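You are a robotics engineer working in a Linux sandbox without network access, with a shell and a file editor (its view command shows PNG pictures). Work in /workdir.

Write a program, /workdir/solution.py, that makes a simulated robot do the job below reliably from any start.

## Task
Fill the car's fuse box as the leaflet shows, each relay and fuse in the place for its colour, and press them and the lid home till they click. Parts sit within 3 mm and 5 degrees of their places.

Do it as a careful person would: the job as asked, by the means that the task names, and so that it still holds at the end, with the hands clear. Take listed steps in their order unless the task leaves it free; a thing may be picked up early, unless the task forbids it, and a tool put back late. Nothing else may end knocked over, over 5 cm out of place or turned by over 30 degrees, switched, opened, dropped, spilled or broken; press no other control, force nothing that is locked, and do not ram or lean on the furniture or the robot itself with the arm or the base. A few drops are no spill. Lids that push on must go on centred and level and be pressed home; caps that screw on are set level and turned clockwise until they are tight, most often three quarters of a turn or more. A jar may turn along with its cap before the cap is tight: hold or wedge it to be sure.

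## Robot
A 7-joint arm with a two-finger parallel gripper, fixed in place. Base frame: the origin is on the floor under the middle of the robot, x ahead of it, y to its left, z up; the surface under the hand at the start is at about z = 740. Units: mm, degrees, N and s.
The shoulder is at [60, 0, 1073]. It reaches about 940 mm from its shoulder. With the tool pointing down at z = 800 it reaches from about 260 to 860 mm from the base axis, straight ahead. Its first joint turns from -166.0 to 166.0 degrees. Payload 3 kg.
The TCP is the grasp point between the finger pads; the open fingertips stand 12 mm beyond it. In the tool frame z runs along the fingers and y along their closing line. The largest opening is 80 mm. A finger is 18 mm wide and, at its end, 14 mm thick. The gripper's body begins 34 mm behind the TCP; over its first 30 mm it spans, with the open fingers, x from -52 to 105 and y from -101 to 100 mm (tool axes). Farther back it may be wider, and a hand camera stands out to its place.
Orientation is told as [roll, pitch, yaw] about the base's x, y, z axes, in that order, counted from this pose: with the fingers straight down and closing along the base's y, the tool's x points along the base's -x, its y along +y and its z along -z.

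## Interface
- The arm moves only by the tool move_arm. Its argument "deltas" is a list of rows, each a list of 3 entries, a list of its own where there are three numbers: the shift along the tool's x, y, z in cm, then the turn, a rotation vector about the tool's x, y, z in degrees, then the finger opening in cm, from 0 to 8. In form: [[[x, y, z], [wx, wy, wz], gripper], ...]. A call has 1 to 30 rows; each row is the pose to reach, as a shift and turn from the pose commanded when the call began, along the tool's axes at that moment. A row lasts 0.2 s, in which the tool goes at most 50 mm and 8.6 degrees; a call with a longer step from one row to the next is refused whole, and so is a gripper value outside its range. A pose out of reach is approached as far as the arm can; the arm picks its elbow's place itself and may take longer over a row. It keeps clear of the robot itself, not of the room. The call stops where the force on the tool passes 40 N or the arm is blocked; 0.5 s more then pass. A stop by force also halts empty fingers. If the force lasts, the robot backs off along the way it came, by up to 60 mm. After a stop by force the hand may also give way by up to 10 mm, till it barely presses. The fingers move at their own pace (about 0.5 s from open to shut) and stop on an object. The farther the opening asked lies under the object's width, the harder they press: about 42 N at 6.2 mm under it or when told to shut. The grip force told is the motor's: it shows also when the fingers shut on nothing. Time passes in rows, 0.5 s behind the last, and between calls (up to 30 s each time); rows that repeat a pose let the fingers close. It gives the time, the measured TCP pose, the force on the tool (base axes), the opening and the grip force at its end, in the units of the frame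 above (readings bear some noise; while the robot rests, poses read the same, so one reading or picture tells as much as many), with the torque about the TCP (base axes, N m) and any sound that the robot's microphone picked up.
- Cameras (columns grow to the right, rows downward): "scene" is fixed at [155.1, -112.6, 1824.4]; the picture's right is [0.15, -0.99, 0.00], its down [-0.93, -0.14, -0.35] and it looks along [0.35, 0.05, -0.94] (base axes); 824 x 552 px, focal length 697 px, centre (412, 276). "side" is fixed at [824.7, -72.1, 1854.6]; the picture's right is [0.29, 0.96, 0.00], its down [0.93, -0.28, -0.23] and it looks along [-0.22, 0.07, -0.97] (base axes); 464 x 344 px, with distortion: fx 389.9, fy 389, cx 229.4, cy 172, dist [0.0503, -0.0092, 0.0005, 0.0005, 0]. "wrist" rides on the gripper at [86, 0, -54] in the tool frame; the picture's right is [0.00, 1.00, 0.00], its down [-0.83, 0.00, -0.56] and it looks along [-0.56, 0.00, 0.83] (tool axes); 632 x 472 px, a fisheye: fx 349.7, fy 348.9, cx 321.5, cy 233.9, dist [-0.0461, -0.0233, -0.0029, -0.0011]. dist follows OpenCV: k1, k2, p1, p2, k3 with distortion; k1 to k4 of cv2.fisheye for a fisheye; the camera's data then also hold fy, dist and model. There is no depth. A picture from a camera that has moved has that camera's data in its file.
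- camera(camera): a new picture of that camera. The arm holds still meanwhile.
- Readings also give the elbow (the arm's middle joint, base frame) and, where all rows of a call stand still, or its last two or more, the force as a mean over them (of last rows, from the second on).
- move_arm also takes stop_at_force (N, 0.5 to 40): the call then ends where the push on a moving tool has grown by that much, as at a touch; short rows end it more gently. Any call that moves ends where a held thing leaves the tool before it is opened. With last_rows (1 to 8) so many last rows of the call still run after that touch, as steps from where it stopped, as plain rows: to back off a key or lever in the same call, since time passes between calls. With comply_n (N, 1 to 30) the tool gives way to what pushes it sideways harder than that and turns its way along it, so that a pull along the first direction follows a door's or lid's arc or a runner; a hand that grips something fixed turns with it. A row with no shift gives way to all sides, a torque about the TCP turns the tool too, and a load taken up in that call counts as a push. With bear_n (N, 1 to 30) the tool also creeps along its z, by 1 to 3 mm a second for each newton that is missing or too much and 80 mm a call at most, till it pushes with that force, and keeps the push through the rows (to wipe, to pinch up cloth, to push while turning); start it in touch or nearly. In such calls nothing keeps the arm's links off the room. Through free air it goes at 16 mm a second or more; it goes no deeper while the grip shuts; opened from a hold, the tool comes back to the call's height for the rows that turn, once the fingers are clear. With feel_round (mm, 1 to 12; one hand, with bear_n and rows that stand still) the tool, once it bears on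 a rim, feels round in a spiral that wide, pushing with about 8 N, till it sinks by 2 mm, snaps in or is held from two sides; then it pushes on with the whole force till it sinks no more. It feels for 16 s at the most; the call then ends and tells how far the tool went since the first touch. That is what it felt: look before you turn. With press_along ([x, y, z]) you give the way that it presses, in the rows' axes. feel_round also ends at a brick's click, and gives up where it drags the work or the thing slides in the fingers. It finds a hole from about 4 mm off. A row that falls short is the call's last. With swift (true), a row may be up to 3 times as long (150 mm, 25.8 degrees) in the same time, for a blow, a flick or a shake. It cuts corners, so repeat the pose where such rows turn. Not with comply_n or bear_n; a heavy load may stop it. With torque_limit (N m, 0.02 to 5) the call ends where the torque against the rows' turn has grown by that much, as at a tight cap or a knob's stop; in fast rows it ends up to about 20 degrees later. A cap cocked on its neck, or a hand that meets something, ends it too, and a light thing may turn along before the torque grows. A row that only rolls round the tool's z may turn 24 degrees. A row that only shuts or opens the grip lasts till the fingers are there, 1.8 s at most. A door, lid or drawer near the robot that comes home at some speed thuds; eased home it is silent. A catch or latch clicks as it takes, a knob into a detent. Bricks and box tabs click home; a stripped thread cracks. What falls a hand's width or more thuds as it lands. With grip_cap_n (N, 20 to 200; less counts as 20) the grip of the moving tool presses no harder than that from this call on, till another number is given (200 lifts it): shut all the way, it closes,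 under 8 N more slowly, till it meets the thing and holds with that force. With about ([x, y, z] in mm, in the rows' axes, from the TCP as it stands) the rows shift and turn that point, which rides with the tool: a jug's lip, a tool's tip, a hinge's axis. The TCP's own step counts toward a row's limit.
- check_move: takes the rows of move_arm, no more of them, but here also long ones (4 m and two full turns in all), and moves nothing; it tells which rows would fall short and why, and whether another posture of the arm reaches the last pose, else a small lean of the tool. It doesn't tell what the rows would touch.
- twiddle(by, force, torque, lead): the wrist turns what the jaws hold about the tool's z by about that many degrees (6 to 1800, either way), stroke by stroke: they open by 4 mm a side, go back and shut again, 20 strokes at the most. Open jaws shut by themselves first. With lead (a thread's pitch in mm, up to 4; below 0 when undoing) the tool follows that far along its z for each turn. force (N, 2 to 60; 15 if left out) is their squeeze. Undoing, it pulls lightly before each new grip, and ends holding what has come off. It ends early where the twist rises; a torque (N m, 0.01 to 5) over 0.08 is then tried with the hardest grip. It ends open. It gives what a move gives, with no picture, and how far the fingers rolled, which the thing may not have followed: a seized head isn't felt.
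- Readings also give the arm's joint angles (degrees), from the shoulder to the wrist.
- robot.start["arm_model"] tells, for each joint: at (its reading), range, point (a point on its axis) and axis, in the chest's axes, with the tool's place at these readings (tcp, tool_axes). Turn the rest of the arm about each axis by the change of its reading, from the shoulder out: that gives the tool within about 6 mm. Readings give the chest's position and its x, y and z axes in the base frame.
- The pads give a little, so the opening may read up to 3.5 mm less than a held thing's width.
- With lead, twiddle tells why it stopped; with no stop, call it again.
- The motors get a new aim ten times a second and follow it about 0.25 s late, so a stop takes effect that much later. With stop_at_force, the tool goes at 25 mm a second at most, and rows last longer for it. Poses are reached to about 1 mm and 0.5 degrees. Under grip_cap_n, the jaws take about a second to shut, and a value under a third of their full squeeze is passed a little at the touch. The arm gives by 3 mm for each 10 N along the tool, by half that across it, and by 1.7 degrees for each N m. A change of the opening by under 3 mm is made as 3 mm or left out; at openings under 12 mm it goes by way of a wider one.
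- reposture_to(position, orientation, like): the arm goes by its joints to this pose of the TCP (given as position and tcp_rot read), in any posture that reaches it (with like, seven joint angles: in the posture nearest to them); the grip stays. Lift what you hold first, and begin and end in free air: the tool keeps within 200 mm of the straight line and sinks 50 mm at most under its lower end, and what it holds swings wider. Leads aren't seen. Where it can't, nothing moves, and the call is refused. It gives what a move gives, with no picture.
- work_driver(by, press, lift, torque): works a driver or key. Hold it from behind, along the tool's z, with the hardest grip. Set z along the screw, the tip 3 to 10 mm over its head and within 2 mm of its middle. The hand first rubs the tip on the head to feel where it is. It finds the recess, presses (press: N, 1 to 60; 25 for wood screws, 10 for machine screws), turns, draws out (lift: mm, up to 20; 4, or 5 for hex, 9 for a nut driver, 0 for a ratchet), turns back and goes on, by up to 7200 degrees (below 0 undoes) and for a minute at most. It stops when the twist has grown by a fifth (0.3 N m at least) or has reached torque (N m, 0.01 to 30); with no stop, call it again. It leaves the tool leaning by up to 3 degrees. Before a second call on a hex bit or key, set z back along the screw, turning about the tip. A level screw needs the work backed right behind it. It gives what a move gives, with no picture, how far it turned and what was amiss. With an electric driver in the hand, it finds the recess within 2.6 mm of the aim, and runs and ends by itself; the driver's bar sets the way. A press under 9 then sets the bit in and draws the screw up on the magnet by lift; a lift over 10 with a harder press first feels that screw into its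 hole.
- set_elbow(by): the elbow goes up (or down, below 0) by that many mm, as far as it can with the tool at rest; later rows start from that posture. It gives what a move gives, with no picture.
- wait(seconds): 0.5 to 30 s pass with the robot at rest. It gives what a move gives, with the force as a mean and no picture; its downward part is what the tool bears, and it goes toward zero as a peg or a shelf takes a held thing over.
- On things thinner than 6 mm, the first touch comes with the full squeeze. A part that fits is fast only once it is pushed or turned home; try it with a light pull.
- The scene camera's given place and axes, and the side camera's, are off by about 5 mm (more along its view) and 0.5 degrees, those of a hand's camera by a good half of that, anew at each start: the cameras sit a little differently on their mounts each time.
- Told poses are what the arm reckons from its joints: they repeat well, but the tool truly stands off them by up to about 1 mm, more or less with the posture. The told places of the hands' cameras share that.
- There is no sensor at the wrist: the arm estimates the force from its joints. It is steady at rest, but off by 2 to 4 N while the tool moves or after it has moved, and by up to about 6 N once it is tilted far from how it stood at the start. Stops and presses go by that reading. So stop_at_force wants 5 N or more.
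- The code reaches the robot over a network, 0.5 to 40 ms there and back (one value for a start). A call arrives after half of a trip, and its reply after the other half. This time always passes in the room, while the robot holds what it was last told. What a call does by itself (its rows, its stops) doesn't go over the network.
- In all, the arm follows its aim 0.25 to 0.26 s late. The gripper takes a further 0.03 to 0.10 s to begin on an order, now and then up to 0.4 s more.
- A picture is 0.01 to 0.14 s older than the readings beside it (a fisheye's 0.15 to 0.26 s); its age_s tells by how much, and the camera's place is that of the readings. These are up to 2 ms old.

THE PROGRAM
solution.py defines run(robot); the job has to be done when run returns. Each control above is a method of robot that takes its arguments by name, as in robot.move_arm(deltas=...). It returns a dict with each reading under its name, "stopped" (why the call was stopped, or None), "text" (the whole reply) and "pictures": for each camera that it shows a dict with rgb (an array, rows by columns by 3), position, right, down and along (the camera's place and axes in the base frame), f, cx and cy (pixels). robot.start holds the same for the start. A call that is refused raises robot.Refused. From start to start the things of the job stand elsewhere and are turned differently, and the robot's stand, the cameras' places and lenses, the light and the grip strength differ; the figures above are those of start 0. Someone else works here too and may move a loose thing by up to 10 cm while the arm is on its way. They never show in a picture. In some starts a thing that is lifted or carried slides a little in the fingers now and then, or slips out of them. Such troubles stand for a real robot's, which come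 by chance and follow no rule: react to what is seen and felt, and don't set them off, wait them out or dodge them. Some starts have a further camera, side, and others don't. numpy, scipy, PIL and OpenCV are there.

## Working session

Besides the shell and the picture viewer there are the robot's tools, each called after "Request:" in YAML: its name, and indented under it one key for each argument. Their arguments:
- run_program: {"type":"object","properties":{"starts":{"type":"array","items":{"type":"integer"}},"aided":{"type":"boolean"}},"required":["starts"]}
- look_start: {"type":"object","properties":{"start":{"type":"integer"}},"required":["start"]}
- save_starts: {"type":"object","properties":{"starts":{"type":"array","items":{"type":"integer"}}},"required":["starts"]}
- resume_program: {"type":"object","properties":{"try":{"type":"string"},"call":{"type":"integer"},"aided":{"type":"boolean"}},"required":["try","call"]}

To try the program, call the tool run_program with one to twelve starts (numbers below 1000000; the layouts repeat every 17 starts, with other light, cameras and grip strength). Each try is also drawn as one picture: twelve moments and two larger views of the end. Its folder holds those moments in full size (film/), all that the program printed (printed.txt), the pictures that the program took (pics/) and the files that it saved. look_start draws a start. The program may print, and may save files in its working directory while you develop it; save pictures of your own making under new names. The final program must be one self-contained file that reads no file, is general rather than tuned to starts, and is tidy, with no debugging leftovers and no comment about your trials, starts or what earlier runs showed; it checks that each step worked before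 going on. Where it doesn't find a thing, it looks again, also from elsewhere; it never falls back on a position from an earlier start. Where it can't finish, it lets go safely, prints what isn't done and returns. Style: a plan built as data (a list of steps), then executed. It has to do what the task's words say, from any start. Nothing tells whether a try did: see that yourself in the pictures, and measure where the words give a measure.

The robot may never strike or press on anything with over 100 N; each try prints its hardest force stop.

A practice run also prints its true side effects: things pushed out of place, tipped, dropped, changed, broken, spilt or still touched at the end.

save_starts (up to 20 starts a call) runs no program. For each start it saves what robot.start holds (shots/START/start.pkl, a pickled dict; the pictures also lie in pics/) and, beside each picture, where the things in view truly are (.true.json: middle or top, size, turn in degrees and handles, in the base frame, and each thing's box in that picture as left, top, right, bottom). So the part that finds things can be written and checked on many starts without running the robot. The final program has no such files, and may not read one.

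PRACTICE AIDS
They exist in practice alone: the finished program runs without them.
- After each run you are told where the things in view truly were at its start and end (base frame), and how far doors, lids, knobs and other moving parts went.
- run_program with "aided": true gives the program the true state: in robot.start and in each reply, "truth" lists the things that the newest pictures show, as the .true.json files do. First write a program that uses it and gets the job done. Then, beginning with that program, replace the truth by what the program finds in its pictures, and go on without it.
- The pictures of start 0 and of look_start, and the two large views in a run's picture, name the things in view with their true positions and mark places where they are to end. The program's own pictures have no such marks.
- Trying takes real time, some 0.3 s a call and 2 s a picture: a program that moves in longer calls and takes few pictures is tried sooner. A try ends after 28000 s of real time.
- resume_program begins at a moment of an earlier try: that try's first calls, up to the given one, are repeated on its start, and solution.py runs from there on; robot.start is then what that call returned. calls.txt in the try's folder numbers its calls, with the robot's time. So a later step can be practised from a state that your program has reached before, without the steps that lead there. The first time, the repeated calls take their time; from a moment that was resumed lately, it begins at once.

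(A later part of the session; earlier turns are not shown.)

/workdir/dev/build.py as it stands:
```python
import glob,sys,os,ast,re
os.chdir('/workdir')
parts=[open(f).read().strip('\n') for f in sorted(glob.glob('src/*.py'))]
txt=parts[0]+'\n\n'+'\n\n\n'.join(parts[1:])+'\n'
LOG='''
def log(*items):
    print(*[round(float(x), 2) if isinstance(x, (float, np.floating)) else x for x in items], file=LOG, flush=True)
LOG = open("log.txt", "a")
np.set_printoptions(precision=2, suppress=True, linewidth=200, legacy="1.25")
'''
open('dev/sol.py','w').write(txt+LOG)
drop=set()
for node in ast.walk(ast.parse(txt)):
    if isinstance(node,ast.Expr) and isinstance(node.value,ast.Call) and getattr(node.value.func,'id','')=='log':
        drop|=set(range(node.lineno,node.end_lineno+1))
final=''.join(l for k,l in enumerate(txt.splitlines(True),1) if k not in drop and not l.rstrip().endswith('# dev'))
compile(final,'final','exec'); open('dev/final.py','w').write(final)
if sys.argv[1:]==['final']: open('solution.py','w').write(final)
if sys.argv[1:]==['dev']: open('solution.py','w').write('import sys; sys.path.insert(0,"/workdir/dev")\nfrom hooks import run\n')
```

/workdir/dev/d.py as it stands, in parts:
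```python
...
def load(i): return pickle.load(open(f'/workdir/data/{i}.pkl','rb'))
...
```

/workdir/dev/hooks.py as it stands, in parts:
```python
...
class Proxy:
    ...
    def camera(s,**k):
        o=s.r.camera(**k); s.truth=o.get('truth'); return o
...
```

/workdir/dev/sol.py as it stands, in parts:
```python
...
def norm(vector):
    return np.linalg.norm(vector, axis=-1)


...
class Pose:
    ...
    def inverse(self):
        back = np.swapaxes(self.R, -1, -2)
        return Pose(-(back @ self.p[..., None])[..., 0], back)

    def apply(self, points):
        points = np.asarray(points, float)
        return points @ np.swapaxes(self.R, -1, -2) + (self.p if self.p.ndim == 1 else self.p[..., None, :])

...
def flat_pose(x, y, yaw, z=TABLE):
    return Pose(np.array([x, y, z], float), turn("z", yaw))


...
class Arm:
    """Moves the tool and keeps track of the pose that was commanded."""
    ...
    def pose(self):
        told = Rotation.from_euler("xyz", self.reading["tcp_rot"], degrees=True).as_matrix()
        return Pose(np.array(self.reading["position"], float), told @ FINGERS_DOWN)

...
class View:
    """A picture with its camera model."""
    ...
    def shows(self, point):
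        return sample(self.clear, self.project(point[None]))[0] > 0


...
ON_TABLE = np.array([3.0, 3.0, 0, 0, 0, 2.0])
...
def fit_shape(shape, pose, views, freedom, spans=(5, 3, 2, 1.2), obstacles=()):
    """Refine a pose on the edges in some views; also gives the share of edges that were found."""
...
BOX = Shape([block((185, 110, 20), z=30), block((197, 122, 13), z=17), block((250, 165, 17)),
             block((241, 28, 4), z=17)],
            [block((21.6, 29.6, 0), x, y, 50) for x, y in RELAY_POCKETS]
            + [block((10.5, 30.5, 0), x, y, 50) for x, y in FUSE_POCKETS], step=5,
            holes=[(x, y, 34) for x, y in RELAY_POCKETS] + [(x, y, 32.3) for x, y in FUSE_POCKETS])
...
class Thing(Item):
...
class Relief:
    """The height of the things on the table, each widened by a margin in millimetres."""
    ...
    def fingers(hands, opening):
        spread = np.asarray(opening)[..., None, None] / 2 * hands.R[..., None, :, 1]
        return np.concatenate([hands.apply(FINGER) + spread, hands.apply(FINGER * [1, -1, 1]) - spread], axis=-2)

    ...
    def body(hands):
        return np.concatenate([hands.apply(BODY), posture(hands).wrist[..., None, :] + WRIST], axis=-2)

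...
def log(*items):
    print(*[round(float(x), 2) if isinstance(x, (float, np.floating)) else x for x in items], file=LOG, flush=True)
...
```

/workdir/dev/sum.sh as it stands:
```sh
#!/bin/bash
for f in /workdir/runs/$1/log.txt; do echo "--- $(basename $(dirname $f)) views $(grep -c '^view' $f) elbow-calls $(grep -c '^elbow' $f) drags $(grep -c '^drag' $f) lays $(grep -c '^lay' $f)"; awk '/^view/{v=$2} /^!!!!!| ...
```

View /workdir/runs/055_start3010/film.png

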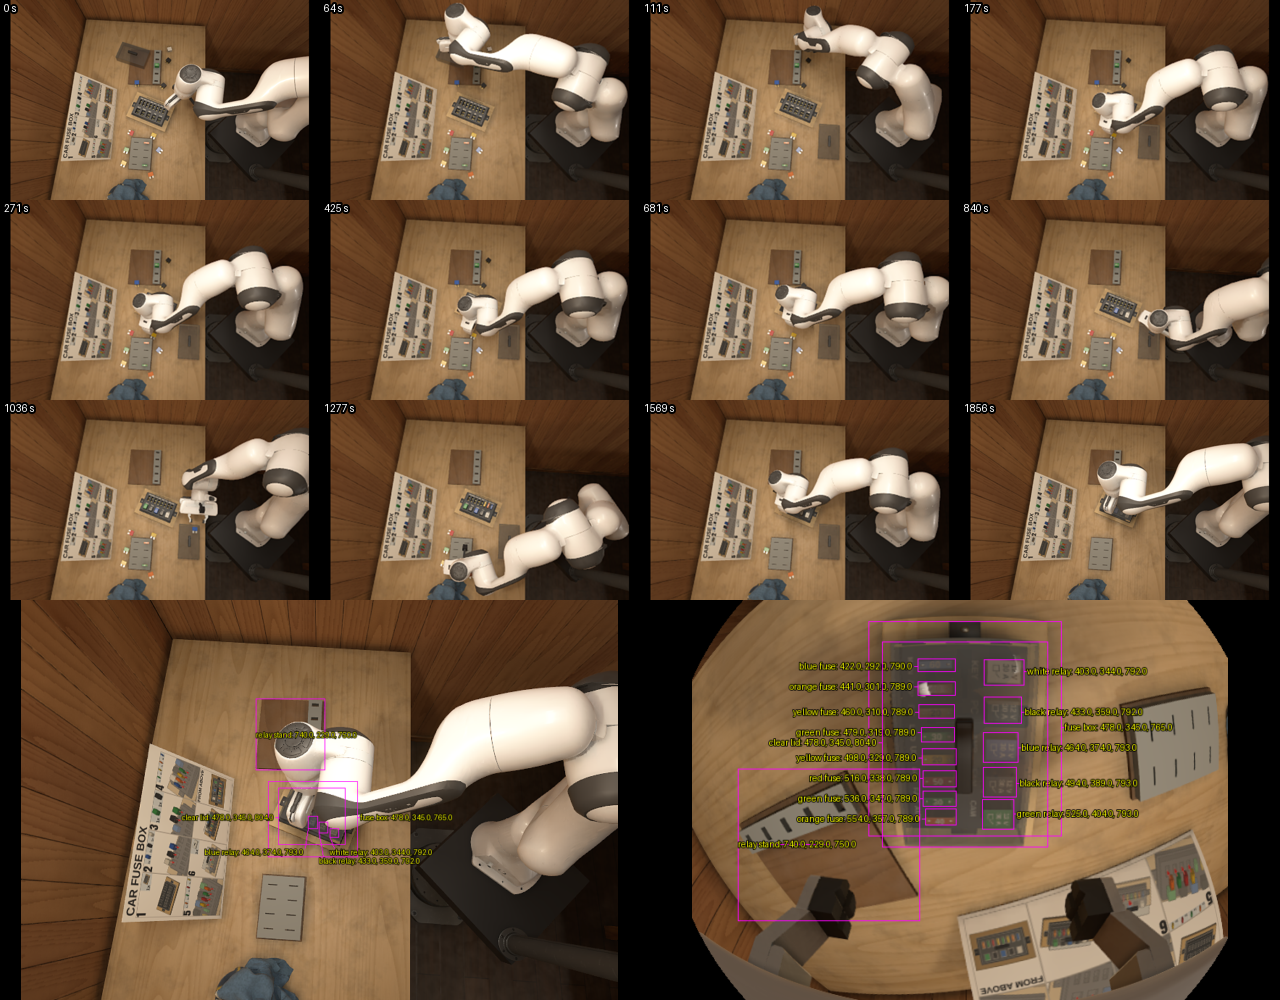

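```bash
cd /workdir/dev; cat > boxmove.py <<'EOF'
from d import *
import glob,json
run='055_start3010'
T={int(l.split()[0]):float(l.split()[1]) for l in open(f'/workdir/runs/{run}/calls.txt') if l[0].isdigit()}
A,B=flat_pose(491,397,26),flat_pose(478,345,26)
for f in sorted(glob.glob(f'/workdir/runs/{run}/pics/*_wrist.json'),key=lambda f:int(f.split('/')[-1].split('_')[0]))[9:24]:
    n=int(f.split('/')[-1].split('_')[0]); c=json.load(open(f)); c['rgb']=cv2.imread(f.replace('.json','.png'))[...,::-1]
    v=View(c)
    q=[fit_shape(BOX,p,[v],ON_TABLE,(6,4,2,1.2))[1] for p in (A,B)]
    print(n,T.get(n),np.round(v.camera.p),'old/new',np.round(q,2),'box in view',v.shows(A.p))
EOF
python3 boxmove.py; grep -v "move_arm$\|camera$\|set_elbow$" ../runs/055_start3011/calls.txt | head; tail -3 ../runs/055_start3011/calls.txt
```

```text
36 42.4 [ 747.   92. 1084.] old/new [0.65 0.34] box in view True
40 66.1 [ 618.  164. 1085.] old/new [0.68 0.3 ] box in view True
43 69.9 [ 628.  309. 1084.] old/new [0.   0.06] box in view False
48 74.1 [728. 368. 996.] old/new [0.   0.04] box in view False
52 79.8 [750. 193. 915.] old/new [0.06 0.11] box in view False
66 99.4 [756. 196. 876.] old/new [0.04 0.06] box in view False
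70 110.6 [280. 279. 863.] old/new [0.29 0.19] box in view False
83 125.8 [787. -24. 923.] old/new [0.29 0.63] box in view True
88 135.8 [651.  68. 884.] old/new [0. 0.] box in view False
104 156.1 [293. 224. 914.] old/new [0.23 0.26] box in view False
113 173.7 [160. 289. 971.] old/new [0.18 0.43] box in view True
117 176.6 [285. 232. 954.] old/new [0.15 0.42] box in view True
133 189.4 [519. 301. 882.] old/new [0.29 0.41] box in view True
143 201.2 [506. 442. 854.] old/new [0.3  0.44] box in view True
196 263.7 [520. 305. 884.] old/new [0.28 0.39] box in view True
1002 1300.7 s move_arm
1003 1302.1 s move_arm
1004 1305.6 s move_arm
```

```bash
cd /workdir; sed -n 64,84p runs/055_start3010/calls.txt | tr '\n' ';'; cat > solution.py <<'EOF'
def run(robot):
    print(robot.start["t"], robot.start["position"], robot.start["grip_width"])
EOF
```

```text
64 96.0 s move_arm;65 97.6 s move_arm;66 99.4 s move_arm;67 104.2 s move_arm;68 105.0 s move_arm;69 105.0 s camera;70 110.6 s move_arm;71 111.6 s set_elbow;72 112.4 s move_arm;73 112.4 s camera;74 114.1 s move_arm;75 115.4 s move_arm;76 116.2 s move_arm;77 116.9 s move_arm;78 117.7 s move_arm;79 118.4 s move_arm;80 119.1 s move_arm;81 122.9 s move_arm;82 124.2 s move_arm;83 125.8 s move_arm;84 131.5 s move_arm;
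```

Request:
resume_program:
  try: "055_start3010"
  call: 70

```text
start 3010: the program ran to its end; ended at 111 s after 0 calls; force stops 0; side effects: none; picture: runs/056_start3010/film.png
truly, at the start (base frame, mm): fuse box middle [491.0, 397.0, 765.0], turned 26.0 degrees; blue fuse middle [285.0, 506.0, 744.0], turned -170.0 degrees; orange fuse middle [215.0, 630.0, 744.0], turned -145.0 degrees; yellow fuse middle [370.0, 479.0, 747.0], turned -65.0 degrees; green fuse middle [279.0, 619.0, 767.0], turned -45.0 degrees; yellow fuse middle [364.0, 708.0, 744.0], turned 115.0 degrees; red fuse middle [473.0, 567.0, 744.0], turned -29.0 degrees; green fuse middle [411.0, 651.0, 744.0], turned -177.0 degrees; orange fuse middle [364.0, 534.0, 767.0], turned -45.0 degrees; white relay middle [734.0, 26.0, 750.0], turned -26.0 degrees; black relay middle [564.0, 232.0, 750.0], turned 94.0 degrees; blue relay middle [683.0, 345.0, 758.0], turned 136.0 degrees; black relay middle [674.0, 93.0, 750.0], turned 99.0 degrees; green relay middle [688.0, 175.0, 768.0], turned -44.0 degrees; clear lid middle [843.0, 243.0, 780.0], turned -150.0 degrees; relay stand middle [740.0, 229.0, 750.0], turned -44.0 degrees
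truly, at the end (base frame, mm): fuse box middle [478.0, 346.0, 765.0], turned 26.0 degrees; blue fuse middle [285.0, 506.0, 744.0], turned -170.0 degrees; orange fuse middle [215.0, 630.0, 744.0], turned -145.0 degrees; yellow fuse middle [370.0, 479.0, 747.0], turned -65.0 degrees; green fuse middle [279.0, 619.0, 767.0], turned -45.0 degrees; yellow fuse middle [364.0, 708.0, 744.0], turned 115.0 degrees; red fuse middle [473.0, 567.0, 744.0], turned -29.0 degrees; green fuse middle [411.0, 651.0, 744.0], turned -177.0 degrees; orange fuse middle [364.0, 534.0, 767.0], turned -45.0 degrees; white relay middle [734.0, 26.0, 750.0], turned -26.0 degrees; black relay middle [564.0, 232.0, 750.0], turned 94.0 degrees; blue relay middle [683.0, 345.0, 758.0], turned 141.0 degrees; black relay middle [674.0, 93.0, 750.0], turned 99.0 degrees; green relay middle [688.0, 175.0, 768.0], turned -44.0 degrees; clear lid middle [213.0, 349.0, 772.0], turned -45.0 degrees; relay stand middle [740.0, 229.0, 750.0], turned -44.0 degrees
110.6 [729.3, 30.1, 830.0] 55.6
```

```bash
cd /workdir; sed -n 28,66p runs/055_start3010/calls.txt | tr '\n' ';'; ls runs/055_start3010/pics | grep json | sort -n | sed -n 1,24p | tr '\n' ' '
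```

```text
28 32.4 s camera;29 35.0 s move_arm;30 35.7 s move_arm;31 35.7 s camera;32 38.3 s move_arm;33 39.1 s move_arm;34 39.1 s camera;35 41.7 s move_arm;36 42.4 s move_arm;37 42.4 s camera;38 63.7 s move_arm;39 65.3 s move_arm;40 66.1 s move_arm;41 66.1 s camera;42 69.2 s move_arm;43 69.9 s move_arm;44 69.9 s camera;45 71.5 s move_arm;46 72.6 s move_arm;47 73.3 s move_arm;48 74.1 s move_arm;49 74.8 s move_arm;50 75.5 s move_arm;51 76.3 s move_arm;52 79.8 s move_arm;53 81.0 s move_arm;54 82.5 s move_arm;55 83.2 s move_arm;56 83.3 s camera;57 88.8 s move_arm;58 89.5 s move_arm;59 89.5 s camera;60 90.4 s move_arm;61 91.1 s move_arm;62 93.8 s move_arm;63 94.9 s move_arm;64 96.0 s move_arm;65 97.6 s move_arm;66 99.4 s move_arm;000_scene.json 000_side.json 000_wrist.json 002_scene.json 006_wrist.json 010_wrist.json 013_wrist.json 017_wrist.json 020_wrist.json 024_wrist.json 029_wrist.json 033_wrist.json 036_wrist.json 040_wrist.json 043_wrist.json 048_wrist.json 052_wrist.json 066_wrist.json 070_wrist.json 083_wrist.json 088_wrist.json 104_wrist.json 113_wrist.json 117_wrist.json 
```

Request:
resume_program:
  try: "055_start3010"
  call: 44

```text
start 3010: the program ran to its end; ended at 70 s after 0 calls; force stops 0; side effects: none; picture: runs/057_start3010/film.png
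truly, at the start (base frame, mm): fuse box middle [491.0, 397.0, 765.0], turned 26.0 degrees; blue fuse middle [285.0, 506.0, 744.0], turned -170.0 degrees; orange fuse middle [215.0, 630.0, 744.0], turned -145.0 degrees; yellow fuse middle [370.0, 479.0, 747.0], turned -65.0 degrees; green fuse middle [279.0, 619.0, 767.0], turned -45.0 degrees; yellow fuse middle [364.0, 708.0, 744.0], turned 115.0 degrees; red fuse middle [473.0, 567.0, 744.0], turned -29.0 degrees; green fuse middle [411.0, 651.0, 744.0], turned -177.0 degrees; orange fuse middle [364.0, 534.0, 767.0], turned -45.0 degrees; white relay middle [734.0, 26.0, 750.0], turned -26.0 degrees; black relay middle [564.0, 232.0, 750.0], turned 94.0 degrees; blue relay middle [683.0, 345.0, 758.0], turned 136.0 degrees; black relay middle [674.0, 93.0, 750.0], turned 99.0 degrees; green relay middle [688.0, 175.0, 768.0], turned -44.0 degrees; clear lid middle [843.0, 243.0, 780.0], turned -150.0 degrees; relay stand middle [740.0, 229.0, 750.0], turned -44.0 degrees
truly, at the end (base frame, mm): fuse box middle [491.0, 397.0, 765.0], turned 26.0 degrees; blue fuse middle [285.0, 506.0, 744.0], turned -170.0 degrees; orange fuse middle [215.0, 630.0, 744.0], turned -145.0 degrees; yellow fuse middle [370.0, 479.0, 747.0], turned -65.0 degrees; green fuse middle [279.0, 619.0, 767.0], turned -45.0 degrees; yellow fuse middle [364.0, 708.0, 744.0], turned 115.0 degrees; red fuse middle [473.0, 567.0, 744.0], turned -29.0 degrees; green fuse middle [411.0, 651.0, 744.0], turned -177.0 degrees; orange fuse middle [364.0, 534.0, 767.0], turned -45.0 degrees; black relay middle [564.0, 232.0, 750.0], turned 94.0 degrees; blue relay middle [683.0, 345.0, 758.0], turned 136.0 degrees; black relay middle [674.0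, 93.0, 750.0], turned 99.0 degrees; green relay middle [688.0, 175.0, 768.0], turned -44.0 degrees; clear lid middle [843.0, 243.0, 780.0], turned -150.0 degrees; relay stand middle [740.0, 229.0, 750.0], turned -44.0 degrees
69.9 [835.8, 241.1, 885.9] 56.1
```

Request:
resume_program:
  try: "055_start3010"
  call: 55

```text
start 3010: the program ran to its end; ended at 83 s after 0 calls; force stops 0; side effects: fb lid is still touched; picture: runs/058_start3010/film.png
truly, at the start (base frame, mm): fuse box middle [491.0, 397.0, 765.0], turned 26.0 degrees; blue fuse middle [285.0, 506.0, 744.0], turned -170.0 degrees; orange fuse middle [215.0, 630.0, 744.0], turned -145.0 degrees; yellow fuse middle [370.0, 479.0, 747.0], turned -65.0 degrees; green fuse middle [279.0, 619.0, 767.0], turned -45.0 degrees; yellow fuse middle [364.0, 708.0, 744.0], turned 115.0 degrees; red fuse middle [473.0, 567.0, 744.0], turned -29.0 degrees; green fuse middle [411.0, 651.0, 744.0], turned -177.0 degrees; orange fuse middle [364.0, 534.0, 767.0], turned -45.0 degrees; white relay middle [734.0, 26.0, 750.0], turned -26.0 degrees; black relay middle [564.0, 232.0, 750.0], turned 94.0 degrees; blue relay middle [683.0, 345.0, 758.0], turned 136.0 degrees; black relay middle [674.0, 93.0, 750.0], turned 99.0 degrees; green relay middle [688.0, 175.0, 768.0], turned -44.0 degrees; clear lid middle [843.0, 243.0, 780.0], turned -150.0 degrees; relay stand middle [740.0, 229.0, 750.0], turned -44.0 degrees
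truly, at the end (base frame, mm): fuse box middle [491.0, 397.0, 765.0], turned 26.0 degrees; blue fuse middle [285.0, 506.0, 744.0], turned -170.0 degrees; orange fuse middle [215.0, 630.0, 744.0], turned -145.0 degrees; yellow fuse middle [370.0, 479.0, 747.0], turned -65.0 degrees; green fuse middle [279.0, 619.0, 767.0], turned -45.0 degrees; yellow fuse middle [364.0, 708.0, 744.0], turned 115.0 degrees; red fuse middle [473.0, 567.0, 744.0], turned -29.0 degrees; green fuse middle [411.0, 651.0, 744.0], turned -177.0 degrees; orange fuse middle [364.0, 534.0, 767.0], turned -45.0 degrees; white relay middle [734.0, 26.0, 750.0], turned -26.0 degrees; black relay middle [564.0, 232.0, 750.0], turned 94.0 degrees; blue relay middle [683.0, 345.0, 758.0], turned 141.0 degrees; black relay middle [674.0, 93.0, 750.0], turned 99.0 degrees; green relay middle [688.0, 175.0, 768.0], turned -44.0 degrees; clear lid middle [842.0, 244.0, 815.0], turned -151.0 degrees; relay stand middle [740.0, 229.0, 750.0], turned -44.0 degrees
83.2 [841.8, 243.6, 847.0] 13.7
```

Request:
resume_program:
  try: "055_start3010"
  call: 58

```text
start 3010: the program ran to its end; ended at 90 s after 0 calls; force stops 0; side effects: fb lid is still touched; picture: runs/059_start3010/film.png
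truly, at the start (base frame, mm): fuse box middle [491.0, 397.0, 765.0], turned 26.0 degrees; blue fuse middle [285.0, 506.0, 744.0], turned -170.0 degrees; orange fuse middle [215.0, 630.0, 744.0], turned -145.0 degrees; yellow fuse middle [370.0, 479.0, 747.0], turned -65.0 degrees; green fuse middle [279.0, 619.0, 767.0], turned -45.0 degrees; yellow fuse middle [364.0, 708.0, 744.0], turned 115.0 degrees; red fuse middle [473.0, 567.0, 744.0], turned -29.0 degrees; green fuse middle [411.0, 651.0, 744.0], turned -177.0 degrees; orange fuse middle [364.0, 534.0, 767.0], turned -45.0 degrees; white relay middle [734.0, 26.0, 750.0], turned -26.0 degrees; black relay middle [564.0, 232.0, 750.0], turned 94.0 degrees; blue relay middle [683.0, 345.0, 758.0], turned 136.0 degrees; black relay middle [674.0, 93.0, 750.0], turned 99.0 degrees; green relay middle [688.0, 175.0, 768.0], turned -44.0 degrees; clear lid middle [843.0, 243.0, 780.0], turned -150.0 degrees; relay stand middle [740.0, 229.0, 750.0], turned -44.0 degrees
truly, at the end (base frame, mm): fuse box middle [491.0, 397.0, 765.0], turned 26.0 degrees; blue fuse middle [285.0, 506.0, 744.0], turned -170.0 degrees; orange fuse middle [215.0, 630.0, 744.0], turned -145.0 degrees; yellow fuse middle [370.0, 479.0, 747.0], turned -65.0 degrees; green fuse middle [279.0, 619.0, 767.0], turned -45.0 degrees; yellow fuse middle [364.0, 708.0, 744.0], turned 115.0 degrees; red fuse middle [473.0, 567.0, 744.0], turned -29.0 degrees; green fuse middle [411.0, 651.0, 744.0], turned -177.0 degrees; orange fuse middle [364.0, 534.0, 767.0], turned -45.0 degrees; white relay middle [734.0, 26.0, 750.0], turned -26.0 degrees; black relay middle [564.0, 232.0, 750.0], turned 94.0 degrees; blue relay middle [683.0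, 345.0, 758.0], turned 141.0 degrees; black relay middle [674.0, 93.0, 750.0], turned 99.0 degrees; green relay middle [688.0, 175.0, 768.0], turned -44.0 degrees; clear lid middle [212.0, 349.0, 801.0], turned -45.0 degrees; fuse stand middle [343.0, 598.0, 751.0], turned -45.0 degrees
89.5 [211.9, 348.4, 833.3] 13.7
```

```bash
cd /workdir; cat > dev/mode.py <<'EOF'
_follow=Arm.follow
class Enough(BaseException): pass
def follow(self,poses,**k):
    if 97<self.reading['t']<125 and len(poses)>6:
        box=Thing('box',BOX,flat_pose(491,397,26))
        out=[]
        for p in poses:
            pts=np.vstack([Relief.fingers(p,self.width),Relief.body(p)])
            loc=box.pose.inverse().apply(pts); gap=min(norm(np.maximum(0,np.maximum(lo-loc,loc-hi))).min() for lo,hi in BOX.blocks)
            out.append(f"{p.p.round().astype(int)}:{gap:.0f}")
        print(self.reading['t'],' '.join(out))
    if self.reading['t']>112: raise Enough
    return _follow(self,poses,**k)
Arm.follow=follow
def run(robot):
    try: sol.run(Proxy(robot))
    except Enough: pass
EOF
python3 dev/build.py dev
```

```text
(no output)
```

Request:
run_program:
  starts: [3010]
  aided: true

```text
start 3010: the program ran to its end; ended at 112 s after 76 calls; force stops 0; side effects: none; picture: runs/060_start3010/film.png
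truly, at the start (base frame, mm): fuse box middle [491.0, 397.0, 765.0], turned 26.0 degrees; blue fuse middle [285.0, 506.0, 744.0], turned -170.0 degrees; orange fuse middle [215.0, 630.0, 744.0], turned -145.0 degrees; yellow fuse middle [370.0, 479.0, 747.0], turned -65.0 degrees; green fuse middle [279.0, 619.0, 767.0], turned -45.0 degrees; yellow fuse middle [364.0, 708.0, 744.0], turned 115.0 degrees; red fuse middle [473.0, 567.0, 744.0], turned -29.0 degrees; green fuse middle [411.0, 651.0, 744.0], turned -177.0 degrees; orange fuse middle [364.0, 534.0, 767.0], turned -45.0 degrees; white relay middle [734.0, 26.0, 750.0], turned -26.0 degrees; black relay middle [564.0, 232.0, 750.0], turned 94.0 degrees; blue relay middle [683.0, 345.0, 758.0], turned 136.0 degrees; black relay middle [674.0, 93.0, 750.0], turned 99.0 degrees; green relay middle [688.0, 175.0, 768.0], turned -44.0 degrees; clear lid middle [843.0, 243.0, 780.0], turned -150.0 degrees; relay stand middle [740.0, 229.0, 750.0], turned -44.0 degrees
truly, at the end (base frame, mm): fuse box middle [491.0, 397.0, 765.0], turned 26.0 degrees; blue fuse middle [285.0, 506.0, 744.0], turned -170.0 degrees; orange fuse middle [215.0, 630.0, 744.0], turned -145.0 degrees; yellow fuse middle [370.0, 479.0, 747.0], turned -65.0 degrees; green fuse middle [279.0, 619.0, 767.0], turned -45.0 degrees; yellow fuse middle [364.0, 708.0, 744.0], turned 115.0 degrees; red fuse middle [473.0, 567.0, 744.0], turned -29.0 degrees; green fuse middle [411.0, 651.0, 744.0], turned -177.0 degrees; orange fuse middle [364.0, 534.0, 767.0], turned -45.0 degrees; white relay middle [734.0, 26.0, 750.0], turned -26.0 degrees; black relay middle [564.0, 232.0, 750.0], turned 94.0 degrees; blue relay middle [683.0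, 345.0, 758.0], turned 140.0 degrees; black relay middle [674.0, 93.0, 750.0], turned 99.0 degrees; green relay middle [688.0, 175.0, 768.0], turned -44.0 degrees; clear lid middle [212.0, 350.0, 772.0], turned -45.0 degrees; relay stand middle [740.0, 229.0, 750.0], turned -44.0 degrees
101.9 [243 354 846]:89 [274 356 847]:79 [306 356 849]:66 [336 353 850]:50 [368 347 851]:44 [399 340 852]:45 [428 330 853]:46 [457 318 854]:50 [485 305 855]:57 [512 290 856]:64 [539 272 857]:76 [564 254 858]:94 [588 234 859]:116 [610 213 860]:136 [632 190 861]:152 [652 167 862]:171 [671 141 863]:192 [689 116 864]:213 [706  88 864]:236 [720  62 865]:258 [734  33 866]:285
107.5 [734  32 864]:283 [733  32 862]:283 [733  32 859]:284 [733  32 857]:286 [732  32 855]:290 [732  31 853]:295 [732  31 850]:301 [731  31 848]:308 [731  31 846]:316 [731  30 844]:315 [730  30 841]:314 [730  30 839]:313 [730  30 837]:312 [729  29 835]:310 [729  29 832]:304 [729  29 830]:294 [729  29 828]:286
```

```bash
cd /workdir; sed -n 60,172p src/20_arm.py; cat > dev/mode.py <<'EOF'
import traceback
HIST=[]
def _move(s,**k):
    before=HIST[-1] if HIST else None
    o=s.r.move_arm(**k); HIST.append((o['position'],o['wrist_force'],o['grip_width']))
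    if o['stopped'] and 'stop_at_force' not in k or '40' in str(o['stopped']):
        log('STOP',o['t'],str(o['stopped'])[:90],'>'.join(f.name for f in traceback.extract_stack()[-7:-1]),len(k['deltas']),k['deltas'][-1],before,HIST[-1],o.get('heard'))
    return o
Proxy.move_arm=_move
EOF
```

```text
    return np.where(within & arm.settled, cost, np.inf)


def within_reach(poses):
    """The poses, drawn toward the robot as far as need be."""
    return poses.shifted(-1.1 * np.maximum(0, 4 - posture(poses).slack)[..., None] * level(azimuth(poses.p)))


def sweep(start, goal):
    """Poses of a swing round the robot, both ends included, in which the wrist's joints turn evenly."""
    first, last = ([reach(pose.p), azimuth(pose.p), pose.p[2], *posture(pose).angles] for pose in (start, goal))
    r, bearing, z, *angles = np.linspace(first, last, 400).T
    places = SHOULDER + r[:, None] * level(bearing)
    places[:, 2] = z
    R = np.eye(3)
    for axis, angle in zip("zyxyxy", angles + [90.0]):
        R = R @ turn(axis, angle)
    steps = np.maximum(norm(np.diff(places, axis=0)) / 32, norm(turn_between(R[:-1], R[1:])) / 6.8)
    progress = np.append(0, np.cumsum(steps + 1e-6))
    rows = np.rint(np.interp(np.linspace(0, progress[-1], int(progress[-1]) + 2), progress, np.arange(400)))
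    return Pose(places, R)[rows.astype(int)]


def straight(start, goal, step=30.0):
    """Poses along the straight way from the start to the goal."""
    rotation = turn_between(start.R, goal.R)
    count = int(max(1, np.ceil(norm(goal.p - start.p) / step), np.ceil(norm(rotation) / 7.5)))
    return [Pose(start.p + (goal.p - start.p) * k, start.R @ spin(rotation * k))
            for k in np.arange(1, count + 1) / count]


def ramp(needs, slope):
    """The lowest profile over these needs that changes by no more than slope from row to row."""
    rows = np.arange(len(needs))
    return np.max(needs - slope * np.abs(rows[:, None] - rows), axis=1)


class Arm:
    """Moves the tool and keeps track of the pose that was commanded."""

    def __init__(self, robot):
        self.robot = robot
        self.reading = robot.start
        self.aim = self.pose
        self.opening, self.squeeze = 80.0, FIRM
        self.sounds = []

    @property
    def pose(self):
        told = Rotation.from_euler("xyz", self.reading["tcp_rot"], degrees=True).as_matrix()
        return Pose(np.array(self.reading["position"], float), told @ FINGERS_DOWN)

    @property
    def force(self):
        return np.array(self.reading["wrist_force"], float)

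    @property
    def torque(self):
        return np.array(self.reading["wrist_torque"], float)

    @property
    def width(self):
        return float(self.reading["grip_width"])

    def _rows(self, poses):
        return [[(self.aim.R.T @ (pose.p - self.aim.p) / 10).tolist(),
                 turn_between(self.aim.R, pose.R).tolist(), self.opening / 10] for pose in poses]

    def follow(self, poses, **options):
        """Run through the poses, one to a row; False if the robot stopped on the way."""
        while poses:
            count = 1
            while (count < min(30, len(poses))
                   and norm(turn_between(self.aim.R, poses[count].R)) < 165):
                count += 1
            batch, poses = poses[:count], poses[count:]
            self.reading = self.robot.move_arm(deltas=self._rows(batch), **options)
            if self.reading.get("heard"):
                self.sounds.append(str(self.reading["heard"]))
            if self.reading["stopped"] or any(key.startswith("out of reach") for key in self.reading):
                if not self.reading["stopped"]:  # dev
                    log("reach", [(k, v) for k, v in self.reading.items() if k.startswith("out of")], self.reading["joint angles"], posture(batch[-1]).angles.round())
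                self.aim = self.pose
                return False
            self.aim = batch[-1]
        return True

    def line(self, goal, step=30.0, **options):
        return self.follow(straight(self.aim, goal, step), **options)

    def settle(self, goal, tolerance=0.25):
        """Bring the measured pose onto the goal, which the arm alone misses by a millimetre."""
        for _ in range(5):
            miss, askew = goal.p - self.pose.p, turn_between(self.pose.R, goal.R)
            if norm(miss[:2]) < tolerance and abs(miss[2]) < 2 * tolerance and norm(askew) < 0.5:
                break
            if not self.line(Pose(self.aim.p + 0.8 * miss, self.aim.R @ spin(0.7 * askew))):
                return False
        return True

    @property
    def elbow_drift(self):
        """How far the elbow has strayed to a side of the upright plane through shoulder and wrist."""
        return dot(self.reading["elbow"] - SHOULDER, level(azimuth(posture(self.pose).wrist) + 90))

    def raise_elbow(self):
        if abs(self.elbow_drift) > 50:
            with suppress(self.robot.Refused):
                self.reading = self.robot.set_elbow(by=300)

    def grip(self, opening, squeeze=FIRM):
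        self.opening, self.squeeze = float(np.clip(opening, 0, 80)), squeeze
        self.follow([self.aim] * (2 if squeeze == FIRM else 8), grip_cap_n=squeeze)
```

Request:
run_program:
  starts: [3011,2007,2010]

```text
start 3011: the program ran to its end; ended at 1196 s after 933 calls; force stops 0; side effects: none; picture: runs/061_start3011/film.png
truly, at the start (base frame, mm): fuse box middle [578.0, 398.0, 765.0], turned 41.0 degrees; blue fuse middle [395.0, 679.0, 767.0], turned -46.0 degrees; orange fuse middle [380.0, 608.0, 767.0], turned -46.0 degrees; yellow fuse middle [451.0, 621.0, 767.0], turned -46.0 degrees; green fuse middle [324.0, 666.0, 767.0], turned -46.0 degrees; yellow fuse middle [338.0, 741.0, 748.0], turned 132.0 degrees; red fuse middle [421.0, 725.0, 747.0], turned 8.0 degrees; green fuse middle [423.0, 650.0, 767.0], turned -46.0 degrees; orange fuse middle [481.0, 659.0, 747.0], turned 44.0 degrees; white relay middle [695.0, 109.0, 750.0], turned -78.0 degrees; black relay middle [594.0, 236.0, 750.0], turned 135.0 degrees; blue relay middle [698.0, 234.0, 768.0], turned -48.0 degrees; black relay middle [761.0, 50.0, 750.0], turned 108.0 degrees; green relay middle [732.0, 197.0, 768.0], turned -48.0 degrees; clear lid middle [817.0, 275.0, 780.0], turned -48.0 degrees; fuse stand middle [387.0, 644.0, 751.0], turned -46.0 degrees
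truly, at the end (base frame, mm): fuse box middle [578.0, 398.0, 765.0], turned 41.0 degrees; blue fuse middle [538.0, 332.0, 789.0], turned 41.0 degrees; orange fuse middle [554.0, 345.0, 789.0], turned 41.0 degrees; yellow fuse middle [570.0, 360.0, 789.0], turned 41.0 degrees; green fuse middle [585.0, 373.0, 789.0], turned 41.0 degrees; yellow fuse middle [601.0, 387.0, 789.0], turned 41.0 degrees; red fuse middle [617.0, 401.0, 789.0], turned 41.0 degrees; green fuse middle [633.0, 415.0, 789.0], turned 41.0 degrees; orange fuse middle [649.0, 429.0, 789.0], turned 41.0 degrees; white relay middle [506.0, 377.0, 793.0], turned 41.0 degrees; black relay middle [582.0, 445.0, 793.0], turned 41.0 degrees; blue relay middle [556.0, 422.0, 792.0], turned 41.0 degrees; black relay middle [531.0, 400.0, 793.0], turned 41.0 degrees; green relay middle [608.0, 467.0, 792.0], turned 41.0 degrees; clear lid middle [578.0, 398.0, 804.0], turned -139.0 degrees; fuse box leaflet middle [770.0, 634.0, 873.0], turned -52.0 degrees
Done.

start 2007: the program ran to its end; ended at 2075 s after 1620 calls; force stops 0; side effects: none; picture: runs/061_start2007/film.png
truly, at the start (base frame, mm): fuse box middle [491.0, 397.0, 765.0], turned 26.0 degrees; blue fuse middle [285.0, 506.0, 744.0], turned -170.0 degrees; orange fuse middle [215.0, 630.0, 744.0], turned -145.0 degrees; yellow fuse middle [370.0, 479.0, 747.0], turned -65.0 degrees; green fuse middle [279.0, 619.0, 767.0], turned -45.0 degrees; yellow fuse middle [364.0, 708.0, 744.0], turned 115.0 degrees; red fuse middle [473.0, 567.0, 744.0], turned -29.0 degrees; green fuse middle [411.0, 651.0, 744.0], turned -177.0 degrees; orange fuse middle [364.0, 534.0, 767.0], turned -45.0 degrees; white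 relay middle [734.0, 26.0, 750.0], turned -26.0 degrees; black relay middle [564.0, 232.0, 750.0], turned 94.0 degrees; blue relay middle [683.0, 345.0, 758.0], turned 136.0 degrees; black relay middle [674.0, 93.0, 750.0], turned 99.0 degrees; green relay middle [688.0, 175.0, 768.0], turned -44.0 degrees; clear lid middle [843.0, 243.0, 780.0], turned -150.0 degrees; relay stand middle [740.0, 229.0, 750.0], turned -44.0 degrees
truly, at the end (base frame, mm): fuse box middle [540.0, 410.0, 765.0], turned 27.0 degrees; blue fuse middle [486.0, 355.0, 789.0], turned 27.0 degrees; orange fuse middle [617.0, 421.0, 789.0], turned 27.0 degrees; yellow fuse middle [523.0, 374.0, 789.0], turned 27.0 degrees; green fuse middle [542.0, 384.0, 789.0], turned 27.0 degrees; yellow fuse middle [560.0, 393.0, 789.0], turned 27.0 degrees; red fuse middle [579.0, 403.0, 789.0], turned 27.0 degrees; green fuse middle [598.0, 411.0, 789.0], turned 27.0 degrees; orange fuse middle [504.0, 364.0, 789.0], turned 27.0 degrees; white relay middle [465.0, 408.0, 792.0], turned 27.0 degrees; black relay middle [556.0, 454.0, 793.0], turned 27.0 degrees; blue relay middle [526.0, 438.0, 792.0], turned 27.0 degrees; black relay middle [496.0, 423.0, 793.0], turned 27.0 degrees; green relay middle [587.0, 468.0, 793.0], turned 27.0 degrees; clear lid middle [540.0, 410.0, 804.0], turned -153.0 degrees; fuse box leaflet middle [651.0, 675.0, 873.0], turned -43.0 degrees
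Done.

start 2010: the program ran to its end; ended at 2271 s after 1597 calls; force stops 0; side effects: fb fuse on the floor; picture: runs/061_start2010/film.png
truly, at the start (base frame, mm): fuse box middle [459.0, 528.0, 765.0], turned -117.0 degrees; blue fuse middle [315.0, 739.0, 767.0], turned -45.0 degrees; orange fuse middle [238.0, 661.0, 747.0], turned -146.0 degrees; yellow fuse middle [406.0, 716.0, 747.0], turned -141.0 degrees; green fuse middle [376.0, 766.0, 744.0], turned -176.0 degrees; yellow fuse middle [231.0, 774.0, 749.0], turned 143.0 degrees; red fuse middle [197.0, 683.0, 744.0], turned 19.0 degrees; green fuse middle [338.0, 611.0, 768.0], turned -135.0 degrees; orange fuse middle [381.0, 634.0, 749.0], turned -45.0 degrees; white relay middle [752.0, 238.0, 758.0], turned -40.0 degrees; black relay middle [555.0, 378.0, 750.0], turned 29.0 degrees; blue relay middle [647.0, 457.0, 756.0], turned 135.0 degrees; black relay middle [728.0, 151.0, 750.0], turned 142.0 degrees; green relay middle [651.0, 276.0, 768.0], turned -45.0 degrees; clear lid middle [812.0, 354.0, 779.0], turned 160.0 degrees; relay stand middle [704.0, 329.0, 750.0], turned -45.0 degrees
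truly, at the end (base frame, mm): fuse box middle [459.0, 528.0, 765.0], turned -117.0 degrees; blue fuse middle [472.0, 604.0, 789.0], turned -117.0 degrees; orange fuse middle [462.0, 586.0, 789.0], turned -117.0 degrees; yellow fuse middle [433.0, 530.0, 789.0], turned 63.0 degrees; green fuse middle [442.0, 549.0, 789.0], turned 63.0 degrees; yellow fuse middle [452.0, 567.0, 789.0], turned -117.0 degrees; red fuse middle [423.0, 511.0, 789.0], turned -117.0 degrees; green fuse middle [816.0, 129.0, 4.0], turned 152.0 degrees; orange fuse middle [404.0, 474.0, 789.0], turned 63.0 degrees; white relay middle [519.0, 574.0, 793.0], turned -117.0 degrees; black relay middle [472.0, 483.0, 793.0], turned -117.0 degrees; blue relay middle [488.0, 513.0, 792.0], turned -117.0 degrees; black relay middle [503.0, 544.0, 793.0], turned -117.0 degrees; green relay middle [456.0, 453.0, 792.0], turned -117.0 degrees; clear lid middle [405.0, 242.0, 772.0], turned -45.0 degrees
Cannot press the green fuse home: no green fuse is to be seen.
Not done: press the green fuse home; press the lid home; take the hand away.
```

```bash
cd /workdir; bash dev/sum.sh '061*' 130 12; grep -c STOP runs/061*/log.txt; n=$(grep -n "=====" runs/061_start2010/log.txt | grep "green fuse" | sed -n 2p | cut -d: -f1); sed -n "$n,\$p" runs/061_start2010/log.txt | grep -v "^    push" | cut -c1-170 | head -50
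```

```text
--- 061_start2007 views 149 elbow-calls 0 drags 0 lays 12
21: the white relay did not click [419.6 399.8 831.6] [ 0.4 -1.4 -2.3] -51.64
23: put down [530.9 100.6 789.6]
23: the white relay did not click [529.8 100.1 824.6] [ 0.3 -0.5 -0.4] 36.15
29: the white relay was not where it had been [522.6 -19.5 995.9] [ 0.7 -0.2 -0.1] -35.76
36: the white relay did not click [418.1 400.5 829.8] [ 0.5 -1.8 -1.1] -51.04
38: put down [528.6 101.9 788. ]
38: the white relay did not click [528.7 101.9 822.5] [-0.6 -0.9 0.3] 33.97
42: the white relay did not click [416.8 401. 830.6] [ 0.5 -1.5 -0.6] -50.86
44: the arm stopped on its way (stopped in row 18: the held thing left the tool; the commanded pose is now the measured one) [507.
50: the box is not where it was [436.8 244.1 839.1] [0.3 0.1 0.6] -11.34
89: the black relay did not click [560.8 455.2 828.8] [ 1.1 0. -0.6] -20.58
--- 061_start2010 views 256 elbow-calls 0 drags 3 lays 11
70: the arm stopped on its way (stopped in row 2: the held thing left the tool; the commanded pose is now the measured one) [376.2
98: the red fuse has slid in the fingers [418.6 503.3 829.9] [ 1.6 -0.8 -1.4] 6.74
112: the green fuse is not near its last place [ 331.9 255.4 1019. ] [ 2.1 -1.9 -1.7] 46.89
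139: no green fuse is to be seen [428.5 175.8 961.4] [ 2.1 -1.3 -5.2] -5.97
167: no green fuse is to be seen [380.2 174.6 961.8] [1.6 0.3 0. ] 4.01
201: no green fuse is to be seen [406.4 481.1 841.1] [ 0.9 -1.4 -4.4] -11.48
228: no green fuse is to be seen [428.9 175.7 962.3] [ 1.8 0.6 -3.5] 12.07
--- 061_start3011 views 88 elbow-calls 0 drags 0 lays 6
runs/061_start2007/log.txt:1
runs/061_start2010/log.txt:1
runs/061_start3011/log.txt:0
===== press the green fuse home
view 101 [330.  614.  888.4] [160.   0.   0.] t 1301.9 elbow -38 q [ 52  34  16  99 -13  49 -86] [ -1.  48. -93.]
view 102 [336.9 611.1 848. ] [46.  0. -0.] t 1306.7 elbow 12 q [70 38 -5 98  4 44 18] [-0. 44. 20.]
check box 691 0.54 [-0.03 -0.28  0.  ] -0.04
check fuse stand 468 0.6 [-0.    0.35  0.  ] 0.03
measure green fuse 2 0.56 [335.18 611.88 774.73] [-0.94  0.79  0.11] [-0.  0.  1.]
  touch 8 9.0 [ 1.7 -0.2 -2. ]
  touch 9 9.0 [ 1.  -3.  -0.2]
pry green fuse [335.18 611.88 774.73] 4.06 short 9.0 [ 1.  -3.  -0.2]
  width 28.6 [ 1.4 -1.3 -1.6]
   rock [-5.48  8.02  9.9 ] [ 3.5 -1.7  6.4] [-0.01  0.38  0.02] [0.81 1.13 0.02] -1.11 28.6
view 103 [329.6 614.1 899.1] [161.   0.   0.] t 1352.0 elbow -44 q [ 50  34  19  98 -14  50 -86] [ -0.  49. -94.]
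view 104 [336.  612.  849.9] [44.  0.  0.] t 1357.0 elbow 6 q [68 37 -2 98  2 44 21] [ 0. 44. 22.]
check box 704 0.55 [ 0.07 -0.07  0.  ] -0.01
check fuse stand 503 0.63 [0.34 3.22 0.  ] -0.67
measure green fuse 2 0.58 [335.93 612.89 781.75] [-0.25  0.61 -1.68] [-0.  0.  1.]
  touch 8 9.1 [ 1.3 -0.7 -0.9]
  touch 9 9.0 [ 1.6 -1.4 -1.2]
pry green fuse [335.93 612.89 781.75] 4.06 short 9.0 [ 1.6 -1.4 -1.2]
  width 28.9 [ 1.3  0.7 -2. ]
   rock [-5.53  8.01 10.8 ] [2.7 1.4 7. ] [-0.09  0.49  0.12] [ 0.02  0.29 -0.02] 0.06 28.9
view 105 [319.9 629.8 811.5] [ 45.  -0. -26.] t 1387.6 elbow 38 q [ 84  51 -15  82 -12  61  36] [-25.  64.  42.]
risen? fuse stand 0.62 0.3
view 106 [334.1 272.7 851.5] [45.  0. -0.] t 1391.8 elbow 1 q [ 60   0 -15 159   0  21   1] [-1. 21.  1.]
  held green fuse 0.77 [-0.18  0.73 -4.29] [-1.16  0.73  2.27] [-0.35  0.07  0.88] 0.0
check lid 246 0.59 [-0.74 -0.27  0.  ] 0.35
lay green fuse 1.5 [46.  0. -0.] short 0.24
view 107 [427.4 171.8 930. ] [160.   0.   0.] t 1408.3 elbow -32 q [  52  -12  -29  154  -10   36 -127] [  -0.   36. -134.]
view 108 [433.1 169.2 897.4] [45. -0.  0.] t 1413.1 elbow -8 q [ 40  -5 -16 154  -3  30 -19] [  0.  30. -21.]
check lid 494 0.62 [-0.28 -0.42  0.  ] 0.18
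measure green fuse 2 0.14 [436.34 161.02 789.46] [  3.55  -8.22 -22.43] [-0.97  0.18  0.17]
view 109 [ 405.9  147.5 1020. ] [40.  0. -0.] t 1416.3 elbow -39 q [ 38 -28 -15 154  -9  54 -10] [ -0.  53. -17.]
view 110 [ 468.2  169.3 1020.1] [180.   0.   0.] t 1423.0 elbow -50 q [  54  -17  -31  142  -11   53 -148] [  -0.   52. -157.]
view 111 [ 492.5   64.4 1044.9] [119. -15.  -0.] t 1427.2 elbow -58 q [  42  -17  -37  137    4   62 -115] [  15.   64. -123.]
view 112 [ 331.9  255.4 1019. ] [-40.  -0.  -0.] t 1434.2 elbow 47 q [ 26 -28  17 154  10  54  76] [-1. 53. 84.]
check lid 1107 0.63 [0.13 0.03 0.  ] -0.03
search [('green fuse', None, 0.0)]
!!!!! the green fuse is not near its last place [ 331.9  255.4 1019. ] [ 2.1 -1.9 -1.7] 46.89

view 113 [ 473.9  158.5 1032. ] [65.  0. -0.] t 1441.0 elbow -18 q [ 33 -16 -12 141  -4  54 -41] [ -0.  54. -44.]
view 114 [ 350.5  334.4 1030.9] [93.  0. -0.] t 1443.8 elbow 3 q [ 47 -15   2 142   0  54 -44] [ -0.  54. -44.]
view 115 [ 159.3  430.7 1030.2] [121.   0.  -0.] t 1446.7 elbow 20 q [ 64 -16  13 142   4  54 -47] [ -0.  54. -44.]
found box [456.43 528.79 740.  ] -117.12 0.63
found fuse stand [303.6  709.51 740.  ] 133.77 0.81
found relay stand [701.5 330.5 740. ] -44.76 0.85
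view 116 [ 261.5  679.9 1028.9] [36. -0. -0.] t 1452.5 elbow -16 q [66 32 10 80 -6 69 40] [-0. 69. 38.]
view 117 [ 311.6  660.9 1029.3] [101.   0.  -0.] t 1455.9 elbow -33 q [ 55  32  19  81 -11  69 -26] [ -0.  68. -32.]
view 118 [ 350.7  697.2 1029.8] [166.   0.   0.] t 1459.3 elbow -41 q [ 51  46  28  60 -20  78 -91] [ -0.  76. -99.]
view 119 [ 328.4  734.7 1029. ] [-129.    0.    0.] t 1462.6 elbow -26 q [  56   58   34   41  -28   87 -153] [  -0.   84. -161.]
view 120 [ 750.6  338.5 1032.6] [-172.    0.    0.] t 1467.8 elbow -30 q [  13   50   25   52  -19   82 -154] [  -0.   80. -161.]
```

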